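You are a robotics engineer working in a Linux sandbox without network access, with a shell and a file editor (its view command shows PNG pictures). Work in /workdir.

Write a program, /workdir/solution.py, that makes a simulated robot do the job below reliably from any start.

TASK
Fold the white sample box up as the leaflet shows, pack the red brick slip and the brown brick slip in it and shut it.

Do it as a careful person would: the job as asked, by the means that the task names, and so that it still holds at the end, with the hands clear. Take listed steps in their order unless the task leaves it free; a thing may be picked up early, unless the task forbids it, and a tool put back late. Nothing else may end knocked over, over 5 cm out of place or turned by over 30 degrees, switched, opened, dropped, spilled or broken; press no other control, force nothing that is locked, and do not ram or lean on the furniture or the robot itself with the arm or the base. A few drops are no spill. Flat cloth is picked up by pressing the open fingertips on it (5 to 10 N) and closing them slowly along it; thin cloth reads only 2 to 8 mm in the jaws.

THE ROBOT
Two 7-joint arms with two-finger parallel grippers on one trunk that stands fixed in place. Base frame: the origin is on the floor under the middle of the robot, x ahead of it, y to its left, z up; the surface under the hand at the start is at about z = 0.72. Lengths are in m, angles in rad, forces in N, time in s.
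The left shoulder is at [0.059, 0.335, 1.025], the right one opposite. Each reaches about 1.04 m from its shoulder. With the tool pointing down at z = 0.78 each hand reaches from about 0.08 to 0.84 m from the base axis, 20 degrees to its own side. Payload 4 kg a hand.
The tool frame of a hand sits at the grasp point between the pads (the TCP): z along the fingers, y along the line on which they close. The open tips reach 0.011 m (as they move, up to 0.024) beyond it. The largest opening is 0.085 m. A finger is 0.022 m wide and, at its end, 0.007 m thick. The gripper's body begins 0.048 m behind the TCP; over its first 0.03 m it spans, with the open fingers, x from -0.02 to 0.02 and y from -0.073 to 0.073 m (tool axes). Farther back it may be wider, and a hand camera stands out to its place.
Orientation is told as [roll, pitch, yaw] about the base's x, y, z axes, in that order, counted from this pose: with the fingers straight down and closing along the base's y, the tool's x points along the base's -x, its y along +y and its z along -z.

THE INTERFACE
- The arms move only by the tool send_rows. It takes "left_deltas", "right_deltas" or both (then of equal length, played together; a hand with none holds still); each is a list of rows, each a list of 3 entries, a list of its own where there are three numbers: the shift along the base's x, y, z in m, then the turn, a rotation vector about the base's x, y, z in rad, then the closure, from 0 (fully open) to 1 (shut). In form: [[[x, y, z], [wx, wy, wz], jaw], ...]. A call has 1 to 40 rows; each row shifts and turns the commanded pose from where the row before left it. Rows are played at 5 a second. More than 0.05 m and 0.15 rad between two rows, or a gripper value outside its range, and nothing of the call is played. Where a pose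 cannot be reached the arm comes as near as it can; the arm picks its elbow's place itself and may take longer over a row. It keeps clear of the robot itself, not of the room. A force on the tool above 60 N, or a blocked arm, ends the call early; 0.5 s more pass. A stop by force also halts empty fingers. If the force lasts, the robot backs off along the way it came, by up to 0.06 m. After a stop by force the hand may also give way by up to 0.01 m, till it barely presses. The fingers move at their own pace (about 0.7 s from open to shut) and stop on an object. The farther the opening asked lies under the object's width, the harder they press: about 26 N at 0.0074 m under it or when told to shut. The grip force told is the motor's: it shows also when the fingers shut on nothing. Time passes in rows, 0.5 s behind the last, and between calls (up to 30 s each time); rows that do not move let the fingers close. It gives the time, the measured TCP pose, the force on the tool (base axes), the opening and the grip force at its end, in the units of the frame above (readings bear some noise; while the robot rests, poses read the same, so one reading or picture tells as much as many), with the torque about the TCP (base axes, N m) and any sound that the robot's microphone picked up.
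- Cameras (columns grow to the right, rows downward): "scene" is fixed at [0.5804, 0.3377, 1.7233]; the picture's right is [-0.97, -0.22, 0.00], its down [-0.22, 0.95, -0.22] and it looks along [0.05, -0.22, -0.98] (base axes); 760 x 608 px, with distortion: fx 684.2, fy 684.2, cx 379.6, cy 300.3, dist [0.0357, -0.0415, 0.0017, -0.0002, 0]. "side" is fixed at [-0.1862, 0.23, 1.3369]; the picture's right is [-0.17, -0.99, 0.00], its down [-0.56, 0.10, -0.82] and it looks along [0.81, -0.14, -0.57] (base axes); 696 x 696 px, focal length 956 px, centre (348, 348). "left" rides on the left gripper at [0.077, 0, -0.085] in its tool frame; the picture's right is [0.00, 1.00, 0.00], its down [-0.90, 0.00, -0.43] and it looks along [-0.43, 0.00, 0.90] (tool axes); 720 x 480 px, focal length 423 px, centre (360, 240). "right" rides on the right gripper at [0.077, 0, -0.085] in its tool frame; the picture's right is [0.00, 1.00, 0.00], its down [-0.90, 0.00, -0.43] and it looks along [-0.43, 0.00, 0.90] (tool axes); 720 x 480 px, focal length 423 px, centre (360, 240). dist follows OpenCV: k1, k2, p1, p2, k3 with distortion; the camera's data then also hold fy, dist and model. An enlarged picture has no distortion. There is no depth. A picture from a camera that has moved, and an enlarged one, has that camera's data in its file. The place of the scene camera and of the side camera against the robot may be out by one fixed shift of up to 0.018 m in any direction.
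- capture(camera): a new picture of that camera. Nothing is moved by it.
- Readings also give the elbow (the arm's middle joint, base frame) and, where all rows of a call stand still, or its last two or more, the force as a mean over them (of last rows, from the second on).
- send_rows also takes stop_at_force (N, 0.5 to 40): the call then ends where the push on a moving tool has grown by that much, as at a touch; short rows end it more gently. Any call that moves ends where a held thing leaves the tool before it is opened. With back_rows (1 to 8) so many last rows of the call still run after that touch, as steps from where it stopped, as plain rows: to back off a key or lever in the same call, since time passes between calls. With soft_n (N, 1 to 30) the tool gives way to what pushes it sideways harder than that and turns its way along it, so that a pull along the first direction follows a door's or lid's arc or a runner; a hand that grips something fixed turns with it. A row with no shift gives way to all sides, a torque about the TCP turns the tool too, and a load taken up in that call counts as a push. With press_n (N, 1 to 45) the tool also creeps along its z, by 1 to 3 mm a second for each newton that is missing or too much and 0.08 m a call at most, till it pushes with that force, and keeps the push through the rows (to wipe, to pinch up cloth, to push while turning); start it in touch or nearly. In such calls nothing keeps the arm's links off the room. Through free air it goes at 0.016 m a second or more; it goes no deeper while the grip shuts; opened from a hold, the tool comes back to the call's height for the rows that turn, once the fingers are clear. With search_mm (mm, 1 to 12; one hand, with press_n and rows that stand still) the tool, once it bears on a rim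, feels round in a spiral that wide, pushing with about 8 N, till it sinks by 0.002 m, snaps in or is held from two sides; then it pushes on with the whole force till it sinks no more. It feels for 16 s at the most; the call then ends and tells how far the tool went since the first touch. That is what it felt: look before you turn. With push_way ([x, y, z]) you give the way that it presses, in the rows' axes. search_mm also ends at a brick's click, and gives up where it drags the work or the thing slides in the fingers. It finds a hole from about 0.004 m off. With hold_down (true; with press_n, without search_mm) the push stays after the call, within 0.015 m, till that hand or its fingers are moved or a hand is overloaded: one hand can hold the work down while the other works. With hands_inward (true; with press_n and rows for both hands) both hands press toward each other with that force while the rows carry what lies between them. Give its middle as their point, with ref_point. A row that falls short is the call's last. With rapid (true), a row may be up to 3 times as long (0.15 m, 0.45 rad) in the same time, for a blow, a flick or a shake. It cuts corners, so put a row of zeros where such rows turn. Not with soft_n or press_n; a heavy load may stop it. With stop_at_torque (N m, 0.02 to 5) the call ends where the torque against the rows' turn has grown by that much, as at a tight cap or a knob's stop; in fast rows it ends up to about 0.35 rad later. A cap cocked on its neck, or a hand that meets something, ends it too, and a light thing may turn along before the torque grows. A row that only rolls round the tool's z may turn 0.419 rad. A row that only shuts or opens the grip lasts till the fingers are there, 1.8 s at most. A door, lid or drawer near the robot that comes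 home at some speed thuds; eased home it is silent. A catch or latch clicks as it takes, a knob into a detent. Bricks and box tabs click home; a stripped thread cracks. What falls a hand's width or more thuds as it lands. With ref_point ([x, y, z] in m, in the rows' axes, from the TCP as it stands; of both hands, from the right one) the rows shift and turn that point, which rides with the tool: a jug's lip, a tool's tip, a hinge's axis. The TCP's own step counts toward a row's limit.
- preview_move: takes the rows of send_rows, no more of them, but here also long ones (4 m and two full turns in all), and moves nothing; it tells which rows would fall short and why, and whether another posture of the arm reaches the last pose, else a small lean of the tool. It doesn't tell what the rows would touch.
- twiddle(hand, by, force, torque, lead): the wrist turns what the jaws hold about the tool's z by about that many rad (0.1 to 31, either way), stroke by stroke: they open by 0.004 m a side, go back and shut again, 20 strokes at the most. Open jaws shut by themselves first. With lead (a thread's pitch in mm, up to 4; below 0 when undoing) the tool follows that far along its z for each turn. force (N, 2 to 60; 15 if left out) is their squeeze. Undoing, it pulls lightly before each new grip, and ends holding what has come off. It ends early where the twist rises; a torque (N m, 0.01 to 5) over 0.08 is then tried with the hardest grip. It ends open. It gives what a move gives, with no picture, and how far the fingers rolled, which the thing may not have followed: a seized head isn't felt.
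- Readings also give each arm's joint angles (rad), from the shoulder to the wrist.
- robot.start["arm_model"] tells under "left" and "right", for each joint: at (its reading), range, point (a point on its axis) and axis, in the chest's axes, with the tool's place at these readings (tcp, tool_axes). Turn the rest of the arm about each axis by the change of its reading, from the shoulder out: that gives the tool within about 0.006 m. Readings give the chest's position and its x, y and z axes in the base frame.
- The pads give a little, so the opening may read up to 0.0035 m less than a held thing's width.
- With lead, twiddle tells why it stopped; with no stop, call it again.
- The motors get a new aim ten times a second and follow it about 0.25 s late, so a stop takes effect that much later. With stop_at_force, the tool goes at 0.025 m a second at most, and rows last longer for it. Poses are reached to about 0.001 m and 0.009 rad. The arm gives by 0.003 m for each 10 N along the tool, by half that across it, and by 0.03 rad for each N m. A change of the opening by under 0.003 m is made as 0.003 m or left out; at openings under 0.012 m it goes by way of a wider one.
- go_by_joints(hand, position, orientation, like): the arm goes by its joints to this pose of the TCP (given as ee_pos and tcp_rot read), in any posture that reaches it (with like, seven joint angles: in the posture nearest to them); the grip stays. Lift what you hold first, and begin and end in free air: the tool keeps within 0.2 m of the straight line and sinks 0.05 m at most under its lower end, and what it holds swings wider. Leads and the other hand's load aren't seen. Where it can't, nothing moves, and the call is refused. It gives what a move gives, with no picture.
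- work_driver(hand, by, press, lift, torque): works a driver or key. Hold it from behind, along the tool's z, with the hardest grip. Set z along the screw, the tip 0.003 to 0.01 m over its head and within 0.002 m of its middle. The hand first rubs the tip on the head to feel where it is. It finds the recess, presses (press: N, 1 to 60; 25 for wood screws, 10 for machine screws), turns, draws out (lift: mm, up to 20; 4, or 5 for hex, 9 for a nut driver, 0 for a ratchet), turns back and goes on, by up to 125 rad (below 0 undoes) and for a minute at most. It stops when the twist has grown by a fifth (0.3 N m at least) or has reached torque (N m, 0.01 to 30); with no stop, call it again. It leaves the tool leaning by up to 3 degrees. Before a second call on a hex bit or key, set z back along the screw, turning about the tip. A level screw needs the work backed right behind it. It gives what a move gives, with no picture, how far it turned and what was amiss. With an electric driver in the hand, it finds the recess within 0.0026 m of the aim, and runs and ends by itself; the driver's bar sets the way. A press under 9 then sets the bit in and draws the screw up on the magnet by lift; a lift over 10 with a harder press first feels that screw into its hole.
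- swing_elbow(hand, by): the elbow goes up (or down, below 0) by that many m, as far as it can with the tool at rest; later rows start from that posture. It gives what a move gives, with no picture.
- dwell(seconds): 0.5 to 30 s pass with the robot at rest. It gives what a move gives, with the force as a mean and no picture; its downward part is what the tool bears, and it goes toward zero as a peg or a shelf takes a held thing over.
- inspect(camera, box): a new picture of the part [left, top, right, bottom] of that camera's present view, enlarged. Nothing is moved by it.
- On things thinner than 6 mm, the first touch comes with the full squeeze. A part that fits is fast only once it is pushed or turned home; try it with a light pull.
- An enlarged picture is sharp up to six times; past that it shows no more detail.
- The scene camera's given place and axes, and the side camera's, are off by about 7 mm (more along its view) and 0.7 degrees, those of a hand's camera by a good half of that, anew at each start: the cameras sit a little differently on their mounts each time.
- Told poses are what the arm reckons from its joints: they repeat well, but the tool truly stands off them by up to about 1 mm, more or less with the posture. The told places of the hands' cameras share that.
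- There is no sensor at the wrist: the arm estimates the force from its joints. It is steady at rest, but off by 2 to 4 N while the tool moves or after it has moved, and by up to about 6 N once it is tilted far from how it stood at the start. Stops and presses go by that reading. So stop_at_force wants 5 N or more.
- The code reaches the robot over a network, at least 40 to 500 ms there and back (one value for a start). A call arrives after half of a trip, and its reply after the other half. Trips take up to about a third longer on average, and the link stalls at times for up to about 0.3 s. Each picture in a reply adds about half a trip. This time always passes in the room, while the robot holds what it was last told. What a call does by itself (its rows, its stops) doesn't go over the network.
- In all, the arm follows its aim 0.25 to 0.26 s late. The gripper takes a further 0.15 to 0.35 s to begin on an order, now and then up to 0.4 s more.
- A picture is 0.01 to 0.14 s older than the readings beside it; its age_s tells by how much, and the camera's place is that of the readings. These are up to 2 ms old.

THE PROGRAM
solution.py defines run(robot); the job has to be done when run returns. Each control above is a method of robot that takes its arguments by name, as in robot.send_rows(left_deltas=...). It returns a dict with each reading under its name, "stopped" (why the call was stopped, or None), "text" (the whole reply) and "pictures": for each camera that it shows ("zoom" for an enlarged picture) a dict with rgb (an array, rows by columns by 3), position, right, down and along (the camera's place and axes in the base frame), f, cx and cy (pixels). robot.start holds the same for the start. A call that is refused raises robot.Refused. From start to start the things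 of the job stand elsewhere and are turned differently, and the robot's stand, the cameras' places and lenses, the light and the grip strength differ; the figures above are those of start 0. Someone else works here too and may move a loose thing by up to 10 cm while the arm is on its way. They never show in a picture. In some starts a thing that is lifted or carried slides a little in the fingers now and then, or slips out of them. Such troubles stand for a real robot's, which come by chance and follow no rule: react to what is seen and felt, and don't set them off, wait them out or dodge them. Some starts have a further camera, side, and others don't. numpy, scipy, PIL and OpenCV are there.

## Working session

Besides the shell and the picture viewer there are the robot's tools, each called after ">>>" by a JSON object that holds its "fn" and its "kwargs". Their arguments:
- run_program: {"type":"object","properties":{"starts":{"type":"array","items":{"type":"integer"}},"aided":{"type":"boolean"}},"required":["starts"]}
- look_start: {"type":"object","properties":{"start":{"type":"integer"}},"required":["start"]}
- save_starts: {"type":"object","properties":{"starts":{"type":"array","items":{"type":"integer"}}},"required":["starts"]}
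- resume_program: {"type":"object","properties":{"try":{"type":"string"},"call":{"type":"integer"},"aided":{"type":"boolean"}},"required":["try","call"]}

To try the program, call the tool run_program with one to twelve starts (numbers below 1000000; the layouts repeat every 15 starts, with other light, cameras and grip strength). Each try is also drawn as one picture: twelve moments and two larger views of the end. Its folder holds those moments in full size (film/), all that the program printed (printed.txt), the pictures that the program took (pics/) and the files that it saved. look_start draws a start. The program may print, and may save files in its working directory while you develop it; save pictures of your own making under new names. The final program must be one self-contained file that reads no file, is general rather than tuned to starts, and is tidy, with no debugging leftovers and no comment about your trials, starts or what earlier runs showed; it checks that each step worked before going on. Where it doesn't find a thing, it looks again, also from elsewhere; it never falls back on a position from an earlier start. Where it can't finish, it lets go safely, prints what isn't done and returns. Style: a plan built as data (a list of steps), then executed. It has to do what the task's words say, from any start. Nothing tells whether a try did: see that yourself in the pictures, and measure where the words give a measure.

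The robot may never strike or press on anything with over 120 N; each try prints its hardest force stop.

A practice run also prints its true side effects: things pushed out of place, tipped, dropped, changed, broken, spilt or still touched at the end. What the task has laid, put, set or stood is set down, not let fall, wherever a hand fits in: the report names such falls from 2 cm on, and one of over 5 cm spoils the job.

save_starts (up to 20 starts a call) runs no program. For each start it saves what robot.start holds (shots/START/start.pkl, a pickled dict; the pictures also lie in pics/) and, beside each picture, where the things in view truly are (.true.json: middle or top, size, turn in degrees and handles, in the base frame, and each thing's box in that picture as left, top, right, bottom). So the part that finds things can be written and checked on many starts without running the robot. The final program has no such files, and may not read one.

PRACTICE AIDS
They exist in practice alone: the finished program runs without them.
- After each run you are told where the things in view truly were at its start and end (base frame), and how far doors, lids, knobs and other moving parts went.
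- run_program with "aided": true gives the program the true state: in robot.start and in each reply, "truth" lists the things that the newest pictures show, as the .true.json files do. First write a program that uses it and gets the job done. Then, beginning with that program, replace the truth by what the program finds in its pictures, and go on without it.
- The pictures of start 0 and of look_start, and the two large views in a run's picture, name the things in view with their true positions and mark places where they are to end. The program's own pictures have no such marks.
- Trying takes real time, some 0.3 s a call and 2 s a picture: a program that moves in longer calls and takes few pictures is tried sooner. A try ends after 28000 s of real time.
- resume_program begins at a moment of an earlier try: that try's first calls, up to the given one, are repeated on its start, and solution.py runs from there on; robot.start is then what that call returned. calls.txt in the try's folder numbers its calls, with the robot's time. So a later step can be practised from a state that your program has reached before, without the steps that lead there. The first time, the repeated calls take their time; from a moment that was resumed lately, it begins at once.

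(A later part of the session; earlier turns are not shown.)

```bash
cd /workdir; ls; ls dev runs; cat dev/core.py dev/model.py
```

```text
dev
pics
runs
shots
solution.py
start0
v
dev:
b.sh
core.py
dbg.py
e1.py
e2.py
e3.py
e4.py
ex.py
fake.py
fitc.py
geo.py
job.py
lib0.py
m.py
maps.py
model.py
off.py
plan.py
poses.pkl
sheet.py
truth.py
vis.py

runs:
002_start0
003_start0
004_start0
005_start0
006_start0
007_start0
008_start0
009_start0
010_start0
011_start0
012_start0
013_start0
014_start0
015_start0
016_start0
017_start0
018_start0
019_start0
020_start0
021_start0
022_start0
023_start0
024_start0
025_start0
import numpy as np
import cv2
from scipy.spatial.transform import Rotation

HANDS = ("left", "right")
UP = np.array([0.0, 0.0, 1.0])


def vec(*values):
    return np.array(values, float)


def unit(v):
    return v / np.maximum(np.linalg.norm(v, axis=-1, keepdims=True), 1e-9)


def heading(degrees):
    a = np.radians(degrees)
    return np.stack([np.cos(a), np.sin(a), np.zeros_like(a)], -1)


def turn(axis, degrees):
    return Rotation.from_rotvec(np.asarray(axis, float) * np.radians(degrees)).as_matrix()


def wrap(degrees):
    return (degrees + 180.0) % 360.0 - 180.0


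# ---------------------------------------------------------------- the hand
# A pose is [x, y, z, lean x, lean y, yaw, gap]: the point between the ends of the fingers, the way
# in which the hand leans from there, the side on which its camera stands, and the jaws' opening.

OPEN = 85.0
FINGER_WIDTH, FINGER_THICKNESS = 22.0, 7.0
JOINT_STIFFNESS = vec(875, 875, 875, 875, 330, 330, 330)


def finger_length(gap):
    """How far the fingers end beyond the TCP; they swing on links as they open."""
    return np.sqrt(57.15 ** 2 - (np.asarray(gap) / 2 - 4.9) ** 2) * 0.964 - 31.3


def tool_axes(pose):
    pose = np.asarray(pose, float)
    flat = pose.reshape(-1, 7)
    x = heading(flat[:, 5])
    upright = np.stack([x, np.cross(-UP, x), np.broadcast_to(-UP, x.shape)], -1)
    lean = np.radians(np.stack([-flat[:, 4], flat[:, 3], 0 * flat[:, 3]], -1))
    return (Rotation.from_rotvec(lean).as_matrix() @ upright).reshape(pose.shape[:-1] + (3, 3))


def tcp_of(pose):
    return pose[..., :3] - tool_axes(pose)[..., 2] * finger_length(pose[..., 6:7])


def tip_corners(pose):
    """Corners of the end of the shut fingers, from the pose's point."""
    corners = vec(*[(i * FINGER_WIDTH / 2, j * FINGER_THICKNESS, 0) for i in (-1, 1) for j in (-1, 1)])
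    return corners @ tool_axes(pose).T


def placed(pose, point):
    return np.r_[point, pose[3:]]


def shifted(pose, by):
    return placed(pose, pose[:3] + by)


def gapped(pose, gap):
    return np.r_[pose[:6], gap]


class Arms:
    """Moves the hands along lists of poses and keeps what they last read."""

    def __init__(self, robot):
        self.robot = robot
        self.reply = robot.start
        self.aim = {}
        for hand in HANDS:
            self.aim[hand] = self.pose(hand)

    def pose(self, hand):
        axes = Rotation.from_euler("xyz", self.reply[hand + "_tcp_rot"]).as_matrix() @ np.diag([-1.0, 1.0, -1.0])
        tcp = 1000 * vec(*self.reply[hand + "_ee_pos"])
        gap = self.aim[hand][6] if hand in self.aim else min(self.width(hand), OPEN)
        lean = unit(-axes[:2, 2]) * np.degrees(np.arccos(np.clip(-axes[2, 2], -1, 1)))
        x = Rotation.from_rotvec(np.radians([lean[1], -lean[0], 0])).apply(axes[:, 0])
        yaw = np.degrees(np.arctan2(x[1], x[0]))
        roll = np.degrees(self.reply[hand + "_joint angles"][6])
        near = self.aim[hand][5] if hand in self.aim else (-roll if hand == "left" else roll)
        return np.r_[tcp + axes[:, 2] * finger_length(gap), lean, near + wrap(yaw - near), gap]

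    def force(self, hand):
        return vec(*self.reply[hand + "_contact_force"])

    def width(self, hand):
        return 1000 * self.reply[hand + "_width"]

    def give(self, hand):
        """How far the finger ends yield to a force on them, in mm per N."""
        model = self.robot.start["arm_model"][hand]
        points, axes = np.array(model["point"] + [model["tcp"]]), unit(np.array(model["axis"]))
        for i, change in enumerate(vec(*self.reply[hand + "_joint angles"]) - model["at"]):
            rotation = turn(axes[i], np.degrees(change))
            points[i + 1:] = (points[i + 1:] - points[i]) @ rotation.T + points[i]
            axes[i + 1:] = axes[i + 1:] @ rotation.T
        along = tool_axes(self.aim[hand])[:, 2]
        levers = np.cross(axes, points[7] + along * finger_length(0) / 1000 - points[:7])
        return 1000 * levers.T @ (levers / JOINT_STIFFNESS[:, None]) + 0.25 * np.outer(along, along)

    def settle(self, *hands):
        """Counts further moves from where the hands stand."""
        for hand in hands:
            self.aim[hand] = self.pose(hand)

    def samples(self, ways, step):
        """The poses at the rows' ends; both hands come to their next goals together."""
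        poses = {hand: [self.aim[hand]] for hand in ways}
        for goals in zip(*ways.values()):
            legs = [(poses[hand][-1], goal) for hand, goal in zip(ways, goals)]
            length = max(np.linalg.norm(tcp_of(b) - tcp_of(a)) for a, b in legs)
            angle = max(np.linalg.norm((b - a)[3:5]) + abs(b[5] - a[5]) for a, b in legs)
            count = int(np.ceil(max(length / step, angle / 8.3, 1e-3)))
            for hand, (a, b) in zip(ways, legs):
                poses[hand] += [a + (b - a) * (i + 1) / count for i in range(count)]
        return {hand: np.array(p) for hand, p in poses.items()}

    @staticmethod
    def rows(poses):
        axes = tool_axes(poses)
        shifts = np.diff(tcp_of(poses), axis=0) / 1000
        turns = Rotation.from_matrix(axes[1:] @ axes[:-1].transpose(0, 2, 1)).as_rotvec()
        jaws = np.clip(1 - poses[1:, 6] / OPEN, 0, 1)
        return [[s.tolist(), t.tolist(), float(j)] for s, t, j in zip(shifts, turns, jaws)]

    def move(self, ways, step=40.0, **options):
        """Plays the ways of one hand or both; tells whether they were played to their ends."""
        poses = self.samples(ways, step)
        count = max(len(p) for p in poses.values())
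        for first in range(0, count - 1, 40):
            part = {hand: p[first:first + 41] for hand, p in poses.items()}
            self.reply = self.robot.send_rows(**{h + "_deltas": self.rows(p) for h, p in part.items()}, **options)
            self.aim.update({hand: p[-1] for hand, p in part.items()})
            if self.reply["stopped"] or "as far as the arm can" in self.reply["text"]:
                self.settle(*ways)
                return False
        return True


# ---------------------------------------------------------------- the box
# The box's frame: origin on the table under the middle of the floor, y toward the lid, x to the right.
# Each panel: its parent, the way out from its hinge, the hinge's distance that way, its flat outline.

CARD = 3.0
CREASE = 250.0


def mirrored(outline):
    return [(-x, y) for x, y in reversed(outline)]


def symmetric(half):
    return half + mirrored(half)


SIDE = [(81.5, -70.6), (121, -70.6), (121, 70.6), (81.5, 70.6)]
FRONT_EAR = [(84.5, -70.6), (84.5, -119.5), (110, -119.5), (119, -99.5), (119, -70.6)]
BACK_EAR = [(84.5, 70.6), (119, 70.6), (119, 95), (110, 115), (84.5, 115)]
WING = [(77.2, 117), (88, 120), (98, 128), (104.5, 139), (107, 152), (107, 232), (77.2, 243)]
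PANELS = {
    "floor": (None, None, None, symmetric([(81.5, -74), (81.5, 74)])),
    "right side": ("floor", (1, 0), 81.5, SIDE),
    "left side": ("floor", (-1, 0), 81.5, mirrored(SIDE)),
    "right front ear": ("right side", (0, -1), 70.6, FRONT_EAR),
    "left front ear": ("left side", (0, -1), 70.6, mirrored(FRONT_EAR)),
    "right back ear": ("right side", (0, 1), 70.6, BACK_EAR),
    "left back ear": ("left side", (0, 1), 70.6, mirrored(BACK_EAR)),
    "front wall": ("floor", (0, -1), 74.0, symmetric([(83.5, -113.3), (83.5, -74)])),
    "wall top": ("front wall", (0, -1), 113.3, symmetric([(79, -120), (79, -113.3)])),
    "inner wall": ("wall top", (0, -1), 120.0,
                   symmetric([(28, -156.5), (30, -159.5), (59, -159.5), (61, -156.5), (76, -156.5), (79, -120)])),
    "back wall": ("floor", (0, 1), 74.0, symmetric([(81.5, 74), (81.5, 113.2)])),
    "lid": ("back wall", (0, 1), 113.2, symmetric([(77.2, 113.2), (77.2, 251.2)])),
    "right lid wing": ("lid", (1, 0), 77.2, WING),
    "left lid wing": ("lid", (-1, 0), 77.2, mirrored(WING)),
    "lid flap": ("lid", (0, 1), 251.2, symmetric([(71, 251.2), (60, 281)])),
}


def along_outline(outline, spacing):
    """Points spread along a closed outline, and the outward normals there."""
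    corners = np.array(outline, float)
    points, normals = [], []
    for a, b in zip(corners, np.roll(corners, -1, 0)):
        count = max(int(np.linalg.norm(b - a) / spacing + 0.5), 1)
        points += [a + (b - a) * (i + 0.5) / count for i in range(count)]
        normals += [unit(vec(b[1] - a[1], a[0] - b[0]))] * count
    return np.array(points), np.array(normals)


class Box:
    """Where the box lies and how far each panel is folded."""

    def __init__(self, origin, yaw, angles=None):
        self.origin, self.yaw = np.array(origin, float), float(yaw)
        self.angles = dict.fromkeys(PANELS, 0.0)
        self.angles.update(angles or {})

    def copy(self, angles=None):
        return Box(self.origin, self.yaw, {**self.angles, **(angles or {})})

    def way(self, x, y, z=0.0):
        return turn(UP, self.yaw) @ vec(x, y, z)

    def at(self, x, y, z=0.0):
        return self.origin + self.way(x, y, z)

    def local(self, points):
        return (points - self.origin) @ turn(UP, self.yaw)

    def frame(self, name):
        """Rotation and shift that take a panel's flat points (z = 0 in mid-card) into the room."""
        parent, out, distance, _ = PANELS[name]
        if parent is None:
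            return turn(UP, self.yaw), self.origin + UP * CARD / 2
        rotation, shift = self.frame(parent)
        hinge = vec(*out, 0) * distance
        fold = turn((out[1], -out[0], 0), self.angles[name])
        return rotation @ fold, shift + rotation @ (hinge - fold @ hinge)

    def on(self, name, points, height=0.0):
        rotation, shift = self.frame(name)
        return np.asarray(points, float) @ rotation[:, :2].T + rotation[:, 2] * height + shift

    def standing(self):
        """Points along all edges that stand off the table."""
        points = np.vstack([self.on(name, along_outline(panel[3], 14)[0]) for name, panel in PANELS.items()])
        return points[points[:, 2] > self.origin[2] + 8]
```

```bash
cd /workdir; cat dev/plan.py dev/job.py
```

```text
# ---------------------------------------------------------------- room for the arms
# Balls that cover a hand, as x, y, z from the TCP and radius; those off the middle in y move with the jaws.

SHOULDERS = {"left": vec(59, 335, 1025), "right": vec(59, -335, 1025)}
UPPER_ARM, FOREARM, WRIST = 421.0, 314.0, 309.5
FINGER_BALLS = [(0, 4, 12, 12), (0, 6, -6, 13), (0, 16, -26, 17), (0, 34, -44, 17), (0, 48, -62, 17)]
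BODY_BALLS = [(0, 0, -62, 30), (0, 0, -95, 44), (0, 0, -135, 46), (0, 0, -180, 48), (0, 0, -225, 48), (0, 0, -268, 50),
              (0, 0, -310, 54), (80, 0, -90, 27), (55, 0, -108, 18), (56, 26, -165, 26), (56, -26, -165, 26),
              (-50, 0, -105, 22), (-50, 0, -125, 22)]
BALLS = np.array([(x, s * y, z, r) for x, y, z, r in FINGER_BALLS for s in (1, -1)] + BODY_BALLS, float)
SPREAD = np.array([s * k for k in (0.5, 0.5, 0.45, 0.28, 0.12) for s in (1, -1)] + [0] * len(BODY_BALLS))
WRIST_BALL = 2 * len(FINGER_BALLS) + 6
RADII = np.r_[BALLS[:, 3], [50] * 4]


def posture(hand, poses):
    """For each pose: the centres of the balls that cover hand and forearm, and the arm's ease there (below 0: none)."""
    axes, tcp = tool_axes(poses), tcp_of(poses)
    along = axes[..., 2]
    wrist = tcp - WRIST * along
    line = wrist - SHOULDERS[hand]
    span = np.linalg.norm(line, axis=-1, keepdims=True)
    ahead = np.clip((span ** 2 + UPPER_ARM ** 2 - FOREARM ** 2) / (2 * span), 0, UPPER_ARM)
    rise = unit(UP - unit(line) * unit(line)[..., 2:])
    elbow = SHOULDERS[hand] + unit(line) * ahead + rise * np.sqrt(UPPER_ARM ** 2 - ahead ** 2)
    forearm = unit(wrist - elbow)
    bend = np.degrees(np.arccos(np.clip((forearm * along).sum(-1), -1, 1)))
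    hinge = unit(np.cross(along, forearm))
    roll = np.degrees(np.arctan2((hinge * axes[..., 0]).sum(-1), (hinge * axes[..., 1]).sum(-1)))
    twist = poses[..., 5] - np.degrees(np.arctan2(line[..., 1], line[..., 0]))
    sideways = np.degrees(np.arccos(np.clip((hinge * np.cross(unit(line), rise)).sum(-1), -1, 1)))
    ease = np.min([(712 - span[..., 0]) / 2, span[..., 0] - 330, bend - 10, 106 - bend, 158 - abs(roll),
                   165 - abs(twist), 100 - sideways], 0)
    local = BALLS[:, :3] + SPREAD[:, None] * vec(0, 1, 0) * poses[..., None, 6:7]
    balls = tcp[..., None, :] + np.einsum("...ij,...kj->...ki", axes, local)
    arm = wrist[..., None, :] + (elbow - wrist)[..., None, :] * vec(0.2, 0.45, 0.7, 1)[:, None]
    return np.concatenate([balls, arm], -2), ease


def distances(a, b):
    """Between all points of a and all of b, over their last but one axes."""
    squares = (a * a).sum(-1)[..., :, None] + (b * b).sum(-1)[..., None, :] - 2 * a @ np.swapaxes(b, -1, -2)
    return np.sqrt(np.maximum(squares, 0))


def room_between(balls, others):
    return (distances(balls, others) - RADII[:, None] - RADII).min((-1, -2))


def room_from(points, balls, skip=0):
    if not len(points):
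        return np.full(balls.shape[:-2], 999.0)
    return (distances(balls[..., skip:, :], points).min(-1) - RADII[skip:]).min(-1)


def stances(leans, yaws, gap=0.0):
    """Poses without a place, for all leans and all yaws and their full turns."""
    yaws = [wrap(yaw) + more for yaw in yaws for more in (-360, 0, 360) if abs(wrap(yaw) + more) < 215]
    return np.array([(0, 0, 0, lean[0], lean[1], yaw, gap) for lean in leans for yaw in yaws], float)


def leans_around(sizes, count=12):
    return [size * heading(a) for size in sizes for a in (np.arange(count) * 360.0 / count if size else [0.0])]


# ---------------------------------------------------------------- the job

HOVER = 12.0
CLEAR = 80.0
MOST_OFFSET = 33.0


class Failed(Exception):
    """A step did not work out."""


def other(hand):
    return HANDS[hand == "left"]


def lowest(pose):
    return -tip_corners(pose)[:, 2].min()


class Job:
    def __init__(self, robot):
        self.arms = Arms(robot)
        self.box = None

    # -- choosing postures

    def rate(self, hand, poses, edges, skip):
        """Cost of each row of poses for a hand (infinite where it can't be), and the balls that it fills."""
        balls, ease = posture(hand, poses)
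        ease = ease.min(1)
        room = np.minimum(self.room_from_things(balls).min(1), room_from(edges, balls, skip).min(1) + 4)
        cost = abs(poses[:, 0, 5] - self.arms.aim[hand][5]) / 200 - np.minimum(ease, 15) / 10 - np.minimum(room, 20) / 10
        return np.where((ease > 0) & (room > 5), cost, np.inf), balls

    def share(self, work, spots, shapes):
        """Chooses which hand works and which holds, and how each leans.

        work: rows of poses, any one of which would do the work; spots: where the other hand may press.
        """
        edges = np.vstack([shape.standing() for shape in shapes] + [np.zeros((0, 3))])
        holds = stances(leans_around((0, 12, 22, 32, 42)), np.arange(0, 360, 30))
        holds = holds[abs((holds[:, 3:5] * heading(holds[:, 5] + 90)[:, :2]).sum(1)) < 17]
        holds[:, 2] = [lowest(pose) for pose in holds]
        holds = np.vstack([holds + np.r_[spot, 0, 0, 0, 0] for spot in spots])[:, None]
        best = (np.inf,)
        for hand in HANDS:
            work_cost, work_balls = self.rate(hand, work, edges, 8)
            work_cost += np.linalg.norm(work[:, 0, 3:5], axis=1) / 10
            hold_cost, hold_balls = self.rate(other(hand), holds, edges, 0)
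            hold_cost += (holds[:, 0, 3:5] ** 2).sum(1) / 700
            usable = np.argsort(hold_cost)[:min(np.isfinite(hold_cost).sum(), 600)]
            for i in np.argsort(work_cost)[:30]:
                if not len(usable) or work_cost[i] + hold_cost[usable[0]] - 4 >= best[0]:
                    break
                room = room_between(hold_balls[usable], work_balls[i]).min(1)
                apart = (work_balls[i, 0, :, 1] - hold_balls[usable, 0, :, 1]) * (1 if hand == "left" else -1)
                crossed = np.maximum(100 - apart[:, WRIST_BALL], 0) + np.maximum(-apart[:, 0], 0)
                cost = work_cost[i] + hold_cost[usable] - np.minimum(room, 36) / 9 + crossed / 40
                cost[room < 12] = np.inf
                if cost.min() < best[0]:
                    best = cost.min(), hand, work[i], holds[usable[cost.argmin()], 0], room[cost.argmin()]
        if len(best) == 1:
            raise Failed("the hands find no room")
        print("  share", best[1], r1(self.box.local(best[2][0, :3])), r1(best[2][0, 3:]), "hold", r1(self.box.local(best[3][:3])), r1(best[3][3:]), "room", r1(best[4]))
        return best[1:4]

    def room_along(self, ways):
        """The least room that the hands have on their ways, from each other and from things."""
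        poses = self.arms.samples(ways, 25.0)
        balls, room = {}, 999.0
        for hand in HANDS:
            balls[hand], ease = posture(hand, poses[hand])
            room = min(room, self.room_from_things(balls[hand]).min() + 10, 3 * (ease.min() - min(ease[0], 0)) + 45)
        return min(room, room_between(*balls.values()).min()), len(poses["left"])

    def travel(self, goals, height=CLEAR):
        """Takes the hands up, over and down to their goals by the shortest way that is free."""
        aim, level = self.arms.aim, self.box.origin[2] + height
        goals = {**aim, **goals}
        first = {h: shifted(aim[h], UP * max(level - aim[h][2], 0)) for h in HANDS}
        last = {h: shifted(goals[h], UP * max(level - goals[h][2], 0)) for h in HANDS}
        routes = [[first, last]]
        for hand in HANDS:
            routes.append([first, {**first, hand: last[hand]}, last])
        for apart in (60, 130, 200):
            for share in ((1, 1), (1, 0), (0, 1)):
                away = {h: apart * k * vec(-0.5, 1 if h == "left" else -1, 0.4) for h, k in zip(HANDS, share)}
                wide = [{h: shifted(end[h], away[h]) for h in HANDS} for end in (first, last)]
                middle = {h: (wide[0][h] + wide[1][h]) / 2 for h in HANDS}
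                routes += [[first, middle, last], [first] + wide + [last]]
        options = []
        for route in routes:
            ways = {h: [stage[h] for stage in route] + [goals[h]] for h in HANDS}
            room, rows = self.room_along(ways)
            options.append((rows + 4 * max(20 - room, 0), room, ways))
        _, room, ways = min(options, key=lambda option: option[0])
        print("  travel room", r1(room), "legs", len(ways["left"]))
        if not self.arms.move(ways):
            raise Failed("the hands were stopped on their way")
        self.arms.settle(*HANDS)

    # -- folding

    def pushing(self, hand, pose, force):
        """What to aim at for the hand to stand at a pose while it pushes with a force."""
        offset = self.arms.give(hand) @ force
        return shifted(pose, offset * min(1, MOST_OFFSET / max(np.linalg.norm(offset), 1)))

    def follow(self, holder):
        """The box goes with the finger that holds it."""
        now = self.arms.pose(holder)[:3]
        self.box.origin[:2] += (now - self.held_at)[:2]
        self.held_at = now

    def edge_stances(self, out):
        """Ways to stand the shut fingers against an edge that faces out."""
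        across = np.cross(UP, out)
        facing = np.degrees(np.arctan2(out[1], out[0]))
        return stances([across * a + out for a in range(-27, 28, 3)], (facing, facing + 180))

    def take_hold(self, hand, start, hold, force, then=()):
        """Brings the working hand to its start and presses the box down with the other."""
        holder = other(hand)
        self.travel({hand: start, holder: shifted(hold, HOVER * UP)})
        press = [hold, self.pushing(holder, hold, force / 2), self.pushing(holder, hold, force)]
        self.arms.move({holder: press, hand: list(then) or [start] * 3}, step=9)
        self.held_at = hold[:3].copy()
        self.follow(holder)

    def release(self, holder):
        self.follow(holder)
        pose = self.arms.pose(holder)
        self.arms.move({holder: [pose, shifted(pose, HOVER * UP)]}, step=15)

    def raise_flap(self, name, reach, first, along, grip, spots, bends):
        """Lifts a flat flap by its edge and pushes it on through the given bends.

        A bend: where the leading corner of the fingers is (out from the hinge, up) and how it pushes (inward, up).
        """
        box, arms = self.box, self.arms
        _, flat_out, distance, _ = PANELS[name]
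        out = box.way(*flat_out)
        root = vec(*flat_out) * distance + vec(*along)
        lead, ground = FINGER_WIDTH / 2, 0.0

        def point(s, z):
            return box.at(*root, z + ground) + out * (s + lead)

        def stroke(s, z, inward=0.0, upward=0.0):
            return self.pushing(hand, placed(stance, point(s, z)), upward * UP - inward * out)

        def by_edge(radius, angle, below, squeeze):
            c, s = np.cos(np.radians(angle)), np.sin(np.radians(angle))
            bend = CREASE / radius * min(angle / 18, 1)
            return stroke(reach + radius * (c - 1) + 1.5 * s, max(1.5 + radius * s - 1.5 * c - below, 0),
                          squeeze * c + bend * s, bend * c - squeeze * s)

        keys = [(reach + 8, 2), (0, reach - 12), bends[-1][:2]]
        work = self.edge_stances(out)[:, None] + [np.r_[point(s, z), 0, 0, 0, 0] for s, z in keys]
        hand, way, hold = self.share(work, [box.at(*spot, CARD) for spot in spots], [box, box.copy({name: 90})])
        holder, stance = other(hand), way[0]
        lead = -(tip_corners(stance) @ out).min()
        land = placed(stance, point(reach + 7, lowest(stance)))
        self.take_hold(hand, shifted(land, HOVER * UP), hold, grip / 4 * out - 42 * UP,
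                       [shifted(land, 4 * UP), land, shifted(land, -4 * UP)])
        ground = arms.pose(hand)[2] - box.origin[2]
        arms.move({hand: [stroke(reach + 1, 0, 2, -4), stroke(reach, 0, grip, -3)]}, step=5)
        self.follow(holder)
        root += vec(*flat_out) * ((arms.pose(hand)[:3] - point(reach, 0)) @ out)
        self.dbg("edge %s" % r1(root), hand)
        arms.move({hand: [by_edge(first, angle, 0, grip) for angle in (7, 15, 24, 34)]}, step=6)
        self.dbg("lift", hand)
        self.follow(holder)
        below, squeeze = first * np.sin(np.radians(10)), grip * 0.85 * first / reach
        way = [stroke(reach + 7, first / 2), stroke(reach + 7, 2), stroke(reach + 3, 0, 0, -2), stroke(reach, 0, squeeze, -2)]
        for angle in (14, 22, 31, 41, 53, 65, 77, 90):
            slide = max(angle - 41, 0) / 49
            way.append(by_edge(reach, angle, below + (0.3 * min(reach, 55) - below) * slide, squeeze * max(1 - angle / 75, 0)))
        way += [stroke(*bend) for bend in bends]
        if self.slow:
            for w in way[3:]:
                arms.move({hand: way[:4] if w is way[3] else [w]}, step=8)
                self.dbg("bend", hand)
        else:
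            arms.move({hand: way + way[-1:]}, step=8)
        self.follow(holder)
        self.dbg("over", hand)
        return hand, stroke

    def fold_flap(self, name, reach, along, grip, spots, end):
        """Bends a flap so far over that it springs back to stand up."""
        radius = 0.7 * reach
        push = CREASE / radius
        turns = np.radians(np.linspace(90, end, int((end - 90) / 12) + 1)[1:])
        bends = [(radius * c + 1.5 * s, 1.5 + radius * s - 1.5 * c, push * s, push * c)
                 for c, s in zip(np.cos(turns), np.sin(turns))]
        hand, stroke = self.raise_flap(name, reach, reach, along, grip, spots, bends)
        self.arms.move({hand: [stroke(-radius / 2, radius + 2), stroke(6, radius + 6), stroke(reach * 0.6, reach + 12)]}, step=15)
        self.release(other(hand))
        self.box.angles[name] = 0.547 * (end - 12)
        self.dbg("done", hand)

    def sweep(self, name, stance, angles):
        """Places for the fingers that hold an ear at these angles."""
        _, flat_out, distance, outline = PANELS[name]
        axes = tool_axes(stance)
        outside = [(i * 11, j * half, -up) for i in (-1, 1) for j in (-1, 1) for half, up in ((7, 0), (14, 6), (19, 25))]
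        outside = vec(*outside) @ axes.T
        poses = []
        for angle in angles:
            shape = self.box.copy({name: angle})
            rotation, _ = shape.frame(name)
            root = shape.on(name, (np.sign(outline[0][0]) * 100, flat_out[1] * distance))
            ahead, normal = rotation[:, 1] * flat_out[1], -rotation[:, 2]
            wanted = (self.box.origin[2] + 11 + lowest(stance), root @ ahead + 24 + 12 * axes[:, 2] @ ahead,
                      root @ normal + CARD / 2 - (outside @ normal).min())
            poses.append(placed(stance, np.linalg.solve([UP, ahead, normal], wanted)))
        return np.array(poses)

    def fold_ear(self, name, end):
        box = self.box
        x, y = np.sign(PANELS[name][3][0][0]), PANELS[name][1][1]
        upright = self.sweep(name, np.zeros(7), (-20, 60, 150))
        work = stances(leans_around((0, 8, 16, 24), 8), box.yaw + np.arange(0, 360, 90))[:, None] + upright
        spots = [box.at(-x * a, -y * b, CARD) for a, b in ((0, 0), (25, 20))]
        hand, way, hold = self.share(work, spots, [box, box.copy({name: 90})])
        start = self.sweep(name, way[0], [-22])[0]
        self.take_hold(hand, shifted(start, 36 * UP), hold, -22 * UP, [shifted(start, 18 * UP), start, start])
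        way = list(self.sweep(name, way[0], np.linspace(-10, end, 13)))
        way[-1] = self.pushing(hand, way[-1], box.way(3 * x, 0))
        self.arms.move({hand: way + way[-1:]}, step=12)
        self.dbg("over", hand)
        back = shifted(way[-1], box.way(-14 * x, -y * 22))
        self.arms.move({hand: [back, shifted(back, 36 * UP)]}, step=18)
        self.release(other(hand))
        box.angles[name] = 0.547 * (end - 12)
        self.dbg("done", hand)

    def raise_front(self):
        box = self.box
        turns = np.radians((20, 40, 60, 75))
        push = CREASE / 30
        bends = [(1.5 * c - 30 * s, 40.8 + 30 * c + 1.5 * s, push * c, -push * s) for c, s in zip(np.cos(turns), np.sin(turns))]
        hand, stroke = self.raise_flap("front wall", 82.5, 43.2, (0, 0), 19, [(x, y) for x in (-15, 0, 15) for y in (30, 50)], bends)
        self.arms.move({hand: [stroke(-20, 66), stroke(0, 85), stroke(20, 100)]}, step=15)
        self.release(other(hand))
        box.angles.update({"front wall": 43, "wall top": 35, "inner wall": 15})
        self.dbg("done", hand)

    def roll_front(self):
        box, arms, gap = self.box, self.arms, 42.0
        path = [(-132, 58, 0, 0), (-90, 58, 3, 0), (-60, 57, 5, -3), (-50, 53, 4, -5), (-42, 42.5, 0, -8),
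                (-42.5, 35, -2, -8), (-44.5, 29, -4, -7), (-48, 23.5, -5, -6)]
        leans = [box.way(x, y) for x in range(-24, 25, 6) for y in (-6, 0, 6)]
        work = stances(leans, (box.yaw, box.yaw + 180), gap)[:, None] + [
            np.r_[box.at(0, y - gap / 2, z), 0, 0, 0, 0] for y, z, _, _ in (path[0], path[4], path[-1])]
        shapes = [box, box.copy({"front wall": 90, "wall top": 90, "inner wall": 45})]
        hand, way, hold = self.share(work, [box.at(x, y, CARD) for x in (-15, 0, 15) for y in (30, 50)], shapes)
        stance = way[0]
        start = shifted(stance, UP * lowest(stance))
        self.take_hold(hand, shifted(start, 30 * UP), hold, -35 * UP, [start] * 3)
        for y, z, push, lift in path[1:]:
            arms.move({hand: [self.pushing(hand, placed(stance, box.at(0, y - gap / 2, z + lowest(stance))), box.way(0, push, lift))]}, step=8)
            self.dbg("roll", hand)
        for g, z in ((30, 21), (20, 20), (12, 20), (0, 20)):
            arms.move({hand: [gapped(placed(stance, box.at(0, -70.6, z + lowest(stance))), g)] * 4}, step=8)
            self.dbg("squeeze %.1f" % arms.width(hand), hand)
```

```bash
cd /workdir; cat dev/dbg.py dev/truth.py dev/e2.py dev/e4.py dev/b.sh dev/m.py dev/vis.py | cut -c1-260
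```

```text
import pickle, atexit
class Spy:
    """dev only: logs every reply, keeps the truth"""
    def __init__(s, robot):
        s.r = robot; s.start = robot.start; s.T = {}; s.log = []; s.Refused = robot.Refused; s.n = 0; s.note(robot.start)
    def note(s, r):
        for t in r.get('truth') or []: s.T[t['name'].replace('white sample box ', '')] = t
    def __getattr__(s, name):
        def call(**kw):
            r = getattr(s.r, name)(**kw); s.note(r); s.n += 1
            ex = [l for l in r['text'].split('\n') if l and not l.startswith(('left_', 'right_', 'time_s', 'chest', 'stops so far', 'left joints', 'right joints'))]
            if ex and name not in ('capture', 'inspect'): print('  [%d %s]' % (s.n, name), ' | '.join(ex)[:300])
            if r.get('stopped'): print('  STOPPED', r['stopped'])
            return r
        return call
    def ang(s, only=None):
        return ' '.join('%s=%.0f' % (''.join(w[0] for w in k.split()) if k != 'lid' else 'lid', t['now']) for k, t in sorted(s.T.items()) if 'now' in t and abs(t['now']) > 0.7 and (only is None or any(o in k for o in only)))
def r1(a): return np.round(np.asarray(a, float), 1).tolist()
def zoom(robot, p, n=58, cam='side'):
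    if not hasattr(zoom, cam): setattr(zoom, cam, robot.start['pictures'][cam] if cam in robot.start['pictures'] else robot.capture(camera=cam)['pictures'][cam])
    c = getattr(zoom, cam)
    d = np.asarray(p) / 1000 - c['position']; u = c['cx'] + c['f'] * (d @ c['right']) / (d @ c['along']); v = c['cy'] + c['f'] * (d @ c['down']) / (d @ c['along'])
    h, w = c['rgb'].shape[:2]; u = np.clip(u, n, w - n); v = np.clip(v, n, h - n)
    return robot.inspect(camera=cam, box=[int(u - n), int(v - n), int(u + n), int(v + n)])

ARM = {'left': {'at': [-0.23876, 0.31154, -0.525, 1.51006, 0.15603, 1.36205, 2.84419], 'point': [[0.06, 0.33, -0.1284], [0.0587, 0.3352, 0.0], [0.1199, 0.3567, 0.2003], [0.1809, 0.3658, 0.4015], [0.3742, 0.2999, 0.3593], [0.4732, 0.2693, 0.3374], [0.4731, 0.26
def box_truth(robot):
    b = robot.T['white sample box']; return vec(1000 * b['centre'][0], 1000 * b['centre'][1], 720), b['yaw']
class Dev(Job):
    pic = 58; slow = False; quiet = False; only = None
    def __init__(s, robot):
        s.robot = robot = Spy(robot)
        if 'arm_model' not in robot.start: robot.start = {**robot.start, 'arm_model': ARM}
        Job.__init__(s, robot)
        for cam in ('scene', 'side'):
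            if 'white sample box' not in robot.T: robot.capture(camera=cam)
        s.box = Box(*box_truth(robot)); s.retruth()
        l = robot.T.get('leaflet') or dict(centre=s.box.at(265, 60) / 1000, yaw=s.box.yaw - 90); c = 1000 * vec(*l['centre']); n = heading(l['yaw'] + 90)
        if n @ (s.box.origin - c) < 0: n = -n
        s.leaf = (vec(c[0], c[1], 720) + n * 96.5, n)
    def retruth(s):
        s.box.origin, s.box.yaw = box_truth(s.robot)
        for k, t in s.robot.T.items():
            if k in PANELS: s.box.angles[k] = t['now']
    def room_from_things(s, balls):
        foot, n = s.leaf; d = balls - foot; a = np.radians(25)
        upv = UP * np.cos(a) - n * np.sin(a); nn = n * np.cos(a) + UP * np.sin(a)
        q = np.stack([np.maximum(abs(d @ np.cross(UP, n)) - 210, 0), np.maximum(d @ upv - 295, 0), np.maximum(d @ nn, 0)], -1)
        return (np.linalg.norm(q, axis=-1) - RADII).min(-1)
    def dbg(s, tag, hand, look=True):
        if s.quiet: return
        A = s.arms; B = turn(UP, s.box.yaw)
        if look and s.pic: zoom(s.robot, A.pose(hand)[:3] * vec(1, 1, 0) + 745 * UP, s.pic)
        print('#%d t=%.0f' % (s.robot.n, A.reply['time_s']), tag, hand[0], r1(s.box.local(A.pose(hand)[:3])), 'F', r1(A.force(hand) @ B), 'H', r1(A.force(other(hand)) @ B),
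              'err', r1(s.box.local(box_truth(s.robot)[0])[:2]), r1(box_truth(s.robot)[1] - s.box.yaw), s.robot.ang(s.only))
def run(robot):
    J = Dev(robot); J.pic = 0
    for name, k in (('left side', -1), ('right side', 1)):
        J.fold_flap(name, 39.5, (0, 0), 21, [(-k * x, 0) for x in (0, 25)], 142)
    for name in ('right back ear', 'right front ear', 'left front ear', 'left back ear'):
        J.fold_ear(name, 166)
    J.pic = 70; J.slow = True
    J.raise_front()
    J.roll_front()
def run(robot):
    J = Dev(robot); J.pic = 70; J.slow = True; J.only = ('front', 'side', 'wall top', 'inner')
    J.box.angles.update({k: 64 if 'side' in k else 85 for k in PANELS if 'side' in k or 'ear' in k})
    J.raise_front()
    J.roll_front()
#!/bin/sh
cd /workdir; cat dev/core.py dev/model.py dev/plan.py dev/job.py dev/dbg.py dev/truth.py dev/$1.py > solution.py; python3 -c "import ast;ast.parse(open('solution.py').read())"; date
import sys,cv2,numpy as np,glob
# montage: m.py run pattern cols width [indices]
d=sorted(glob.glob('runs/*'))[-1] if sys.argv[1]=='-' else glob.glob('runs/'+sys.argv[1]+'*')[0]
f=sorted(glob.glob(d+'/'+('' if '/' in sys.argv[2] else 'pics/')+sys.argv[2]+'.png')); cols=int(sys.argv[3]); w=int(sys.argv[4])
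if len(sys.argv)>5: f=[f[i] for i in eval(sys.argv[5])] if ':' not in sys.argv[5] else eval('f['+sys.argv[5]+']')
ims=[]
for x in f:
    i=cv2.imread(x); i=cv2.resize(i,(w,int(w*i.shape[0]/i.shape[1])),interpolation=cv2.INTER_AREA); cv2.putText(i,x.split('/')[-1][:-4],(3,14),0,0.5,(0,255,0),1); ims.append(i)
h=max(i.shape[0] for i in ims); ims=[np.pad(i,((0,h-i.shape[0]),(0,0),(0,0))) for i in ims]
while len(ims)%cols: ims.append(ims[0]*0)
cv2.imwrite('v/a.png',np.vstack([np.hstack(ims[i:i+cols]) for i in range(0,len(ims),cols)])); print(d,len(f))
import numpy as np, cv2, json, glob
def load(path):
    c=json.load(open(path[:-4]+'.json')); c={k:(np.array(v) if isinstance(v,list) else v) for k,v in c.items()}
    c['rgb']=cv2.imread(path)[:,:,::-1]; return c
def project(c,P):
    d=np.asarray(P,float)-c['position']; z=d@c['along']; x=d@c['right']/z; y=d@c['down']/z
    if c.get('dist') is not None:
        k1,k2,p1,p2,k3=c['dist']; r=x*x+y*y; g=1+r*(k1+r*(k2+r*k3))
        x,y=x*g+2*p1*x*y+p2*(r+2*x*x),y*g+p1*(r+2*y*y)+2*p2*x*y
    return np.stack([c['cx']+c['f']*x,c['cy']+c.get('fy',c['f'])*y],-1)
def rect(c,o,a,xr,yr,z,s):
    # image: columns = box y, rows = box x
    X,Y=np.meshgrid(np.arange(xr[0],xr[1],1/s),np.arange(yr[0],yr[1],1/s),indexing='ij')
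    P=np.stack([o[0]+(np.cos(a)*X-np.sin(a)*Y)/1000,o[1]+(np.sin(a)*X+np.cos(a)*Y)/1000,0*X+z],-1)
    uv=project(c,P).astype(np.float32)-0.5
    return cv2.remap(np.ascontiguousarray(c['rgb']),uv[...,0],uv[...,1],cv2.INTER_CUBIC)
```

```bash
cd /workdir; cat runs/025_start0/printed.txt | cut -c1-220; python3 dev/m.py - '*zoom' 6 260; ls start0/pics
```

```text
  share right [-0.0, -175.5, 2.0] [2.0, -2.5, -123.0, 0.0] hold [0.0, 50.0, 7.9] [11.0, 19.1, 30.0, 0.0] room 37.2
  travel room 10.4 legs 3
#5 t=104 edge [0.0, -74.0] r [0.0, -167.5, 1.3] F [-0.5, -19.8, 3.3] H [1.7, 4.9, 37.6] err [0.1, 0.2] 0.0 lfe=91 ls=64 rfe=85 rs=63
#7 t=106 lift r [0.1, -158.8, 26.1] F [1.9, -15.9, 6.7] H [2.0, 6.3, 37.8] err [-0.5, 1.1] 0.0 iw=20 lfe=91 ls=64 rfe=85 rs=63 wt=18
#9 t=109 bend r [-0.3, -166.9, 1.3] F [0.6, -9.0, 4.8] H [1.6, 6.0, 38.0] err [-0.4, 0.6] 0.0 iw=6 lfe=91 ls=64 rfe=85 rs=63 wt=4
#11 t=110 bend r [-0.3, -164.4, 13.8] F [0.6, -5.6, 0.6] H [1.7, 6.1, 38.0] err [-0.4, 0.6] 0.0 fw=5 iw=10 lfe=91 ls=64 rfe=85 rs=63 wt=8
#13 t=111 bend r [-0.4, -160.6, 24.8] F [1.1, -4.4, -2.1] H [1.5, 6.0, 38.3] err [-0.4, 0.6] 0.0 fw=11 iw=12 lfe=91 ls=64 rfe=85 rs=63 wt=11
#15 t=112 bend r [-0.5, -154.4, 37.4] F [1.2, -5.8, -1.3] H [1.5, 5.8, 38.2] err [-0.4, 0.6] 0.0 fw=19 iw=13 lfe=91 ls=64 rfe=85 rs=63 wt=13
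#17 t=113 bend r [-0.8, -146.1, 49.3] F [0.3, -5.5, 1.6] H [1.6, 6.0, 38.1] err [-0.4, 0.6] 0.0 fw=27 iw=14 lfe=91 ls=64 rfe=85 rs=63 wt=14
#19 t=114 bend r [-0.7, -134.5, 59.1] F [-0.6, -4.4, 2.1] H [1.5, 5.9, 37.9] err [-0.4, 0.6] 0.0 fw=38 iw=16 lfe=91 ls=64 rfe=85 rs=63 wt=15
#21 t=115 bend r [-0.5, -120.5, 66.5] F [1.4, -4.1, 0.5] H [1.6, 5.9, 37.9] err [-0.4, 0.6] 0.0 fw=50 iw=15 lfe=91 ls=64 rfe=85 rs=63 wt=14
#23 t=116 bend r [-0.3, -104.5, 70.0] F [0.6, -2.8, 1.7] H [1.5, 5.9, 38.1] err [-0.4, 0.6] 0.0 fw=64 iw=13 lfe=91 ls=64 rfe=85 rs=63 wt=12
#25 t=118 bend r [-0.6, -85.5, 69.3] F [0.3, -3.5, 2.9] H [1.4, 5.8, 38.2] err [-0.4, 0.6] 0.0 fw=82 iw=12 lfe=91 ls=64 rfe=85 rs=63 wt=11
#27 t=119 bend r [-1.1, -73.0, 70.8] F [-0.2, -3.4, 1.2] H [1.3, 5.6, 38.2] err [-0.4, 0.6] 0.0 fw=93 iw=10 lfe=97 ls=64 rfe=97 rs=63 wt=10
#29 t=120 bend r [-0.8, -63.8, 66.9] F [0.3, -4.0, 3.4] H [1.5, 5.8, 38.0] err [-0.4, 0.6] 0.0 fw=99 iw=12 lfe=113 ls=63 rfe=112 rs=63 wt=13
#31 t=121 bend r [-1.0, -57.6, 58.9] F [-0.9, -1.8, 6.0] H [1.3, 5.9, 38.0] err [-0.4, 0.6] 0.0 fw=106 iw=16 lfe=136 ls=62 rfe=135 rs=62 wt=16
#33 t=122 bend r [-1.3, -55.1, 53.6] F [-1.4, -1.6, 8.2] H [1.5, 5.8, 38.1] err [-0.4, 0.6] 0.0 fw=110 iw=16 lfe=150 ls=62 rfe=149 rs=61 wt=20
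#34 t=122 over r [-1.1, -54.9, 53.6] F [-1.4, -1.6, 8.2] H [1.5, 5.8, 38.1] err [-0.1, 0.8] 0.0 fw=110 iw=16 lfe=150 ls=61 rfe=149 rs=61 wt=20
#37 t=126 done r [0.5, -105.1, 100.2] F [-0.7, 0.1, 1.8] H [-0.4, 0.7, -0.8] err [-0.1, 0.8] 0.0 fw=57 iw=6 lfe=91 ls=60 rfe=85 rs=60 wt=6
  share right [-0.0, -153.0, 58.0] [0.0, 0.0, -33.0, 42.0] hold [0.0, 50.0, 7.9] [19.1, 11.0, 0.0, 0.0] room 36.4
  travel room 51.3 legs 3
#41 t=134 roll r [-0.7, -110.0, 58.8] F [0.3, -2.8, 2.3] H [-0.0, 0.8, 31.5] err [0.5, 0.3] 0.0 fw=85 iw=7 lfe=91 ls=60 rfe=87 rs=60 wt=7
#43 t=136 roll r [-1.5, -79.9, 56.5] F [-0.2, -4.9, 2.4] H [-0.1, 0.8, 31.6] err [0.5, 0.3] 0.0 fw=104 iw=10 lfe=124 ls=59 rfe=124 rs=59 wt=13
#45 t=137 roll r [-1.6, -70.3, 52.3] F [1.3, -3.2, 4.5] H [-0.2, 0.7, 31.5] err [0.5, 0.3] 0.0 fw=109 iw=12 lfe=141 ls=59 rfe=140 rs=59 wt=15
#47 t=138 roll r [-1.5, -62.8, 43.2] F [1.4, 0.6, 11.1] H [-0.1, 0.7, 31.3] err [0.5, 0.3] 0.0 fw=112 iw=18 lfe=149 ls=58 rfe=148 rs=58 wt=26
#49 t=140 roll r [-1.1, -65.8, 33.0] F [-0.6, 1.1, 7.7] H [0.0, 0.9, 31.4] err [0.5, 0.3] 0.0 fw=112 iw=11 lfe=149 ls=57 rfe=148 rs=57 wt=22
#51 t=140 roll r [-1.3, -66.3, 29.3] F [-0.0, 3.0, 10.4] H [0.1, 0.8, 31.3] err [0.5, 0.3] 0.0 fw=112 iw=11 lfe=149 ls=57 rfe=148 rs=57 wt=22
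#53 t=142 roll r [-1.0, -68.8, 26.9] F [-0.4, 5.4, 12.0] H [-0.2, 1.0, 31.6] err [0.5, 0.3] 0.0 fw=104 iw=18 lfe=126 ls=56 rfe=126 rs=56 wt=32
#55 t=144 squeeze 36.7 r [-1.3, -64.9, 30.0] F [0.3, 3.2, 11.7] H [0.0, 0.7, 31.2] err [0.5, 0.3] 0.0 fw=102 iw=16 lfe=123 ls=57 rfe=123 rs=57 wt=32
#57 t=150 squeeze 29.3 r [-1.0, -64.7, 30.2] F [-0.5, 2.6, 14.4] H [0.2, 0.6, 31.4] err [1.1, -0.6] 0.0 fw=97 iw=17 lfe=118 ls=58 rfe=118 rs=58 wt=38
#59 t=156 squeeze 29.3 r [-1.0, -64.9, 29.9] F [-0.4, 2.4, 14.3] H [-0.1, 0.7, 31.3] err [1.1, -0.6] 0.0 fw=96 iw=16 lfe=118 ls=58 rfe=118 rs=58 wt=39
#61 t=163 squeeze 29.3 r [-1.0, -65.0, 30.0] F [-0.4, 2.3, 14.2] H [-0.1, 0.5, 31.4] err [0.3, -1.1] 0.0 fw=96 iw=16 lfe=119 ls=58 rfe=119 rs=58 wt=39
runs/025_start0 28
000_left.json
000_left.png
000_right.json
000_right.png
000_scene.json
000_scene.png
000_side.json
000_side.png
```

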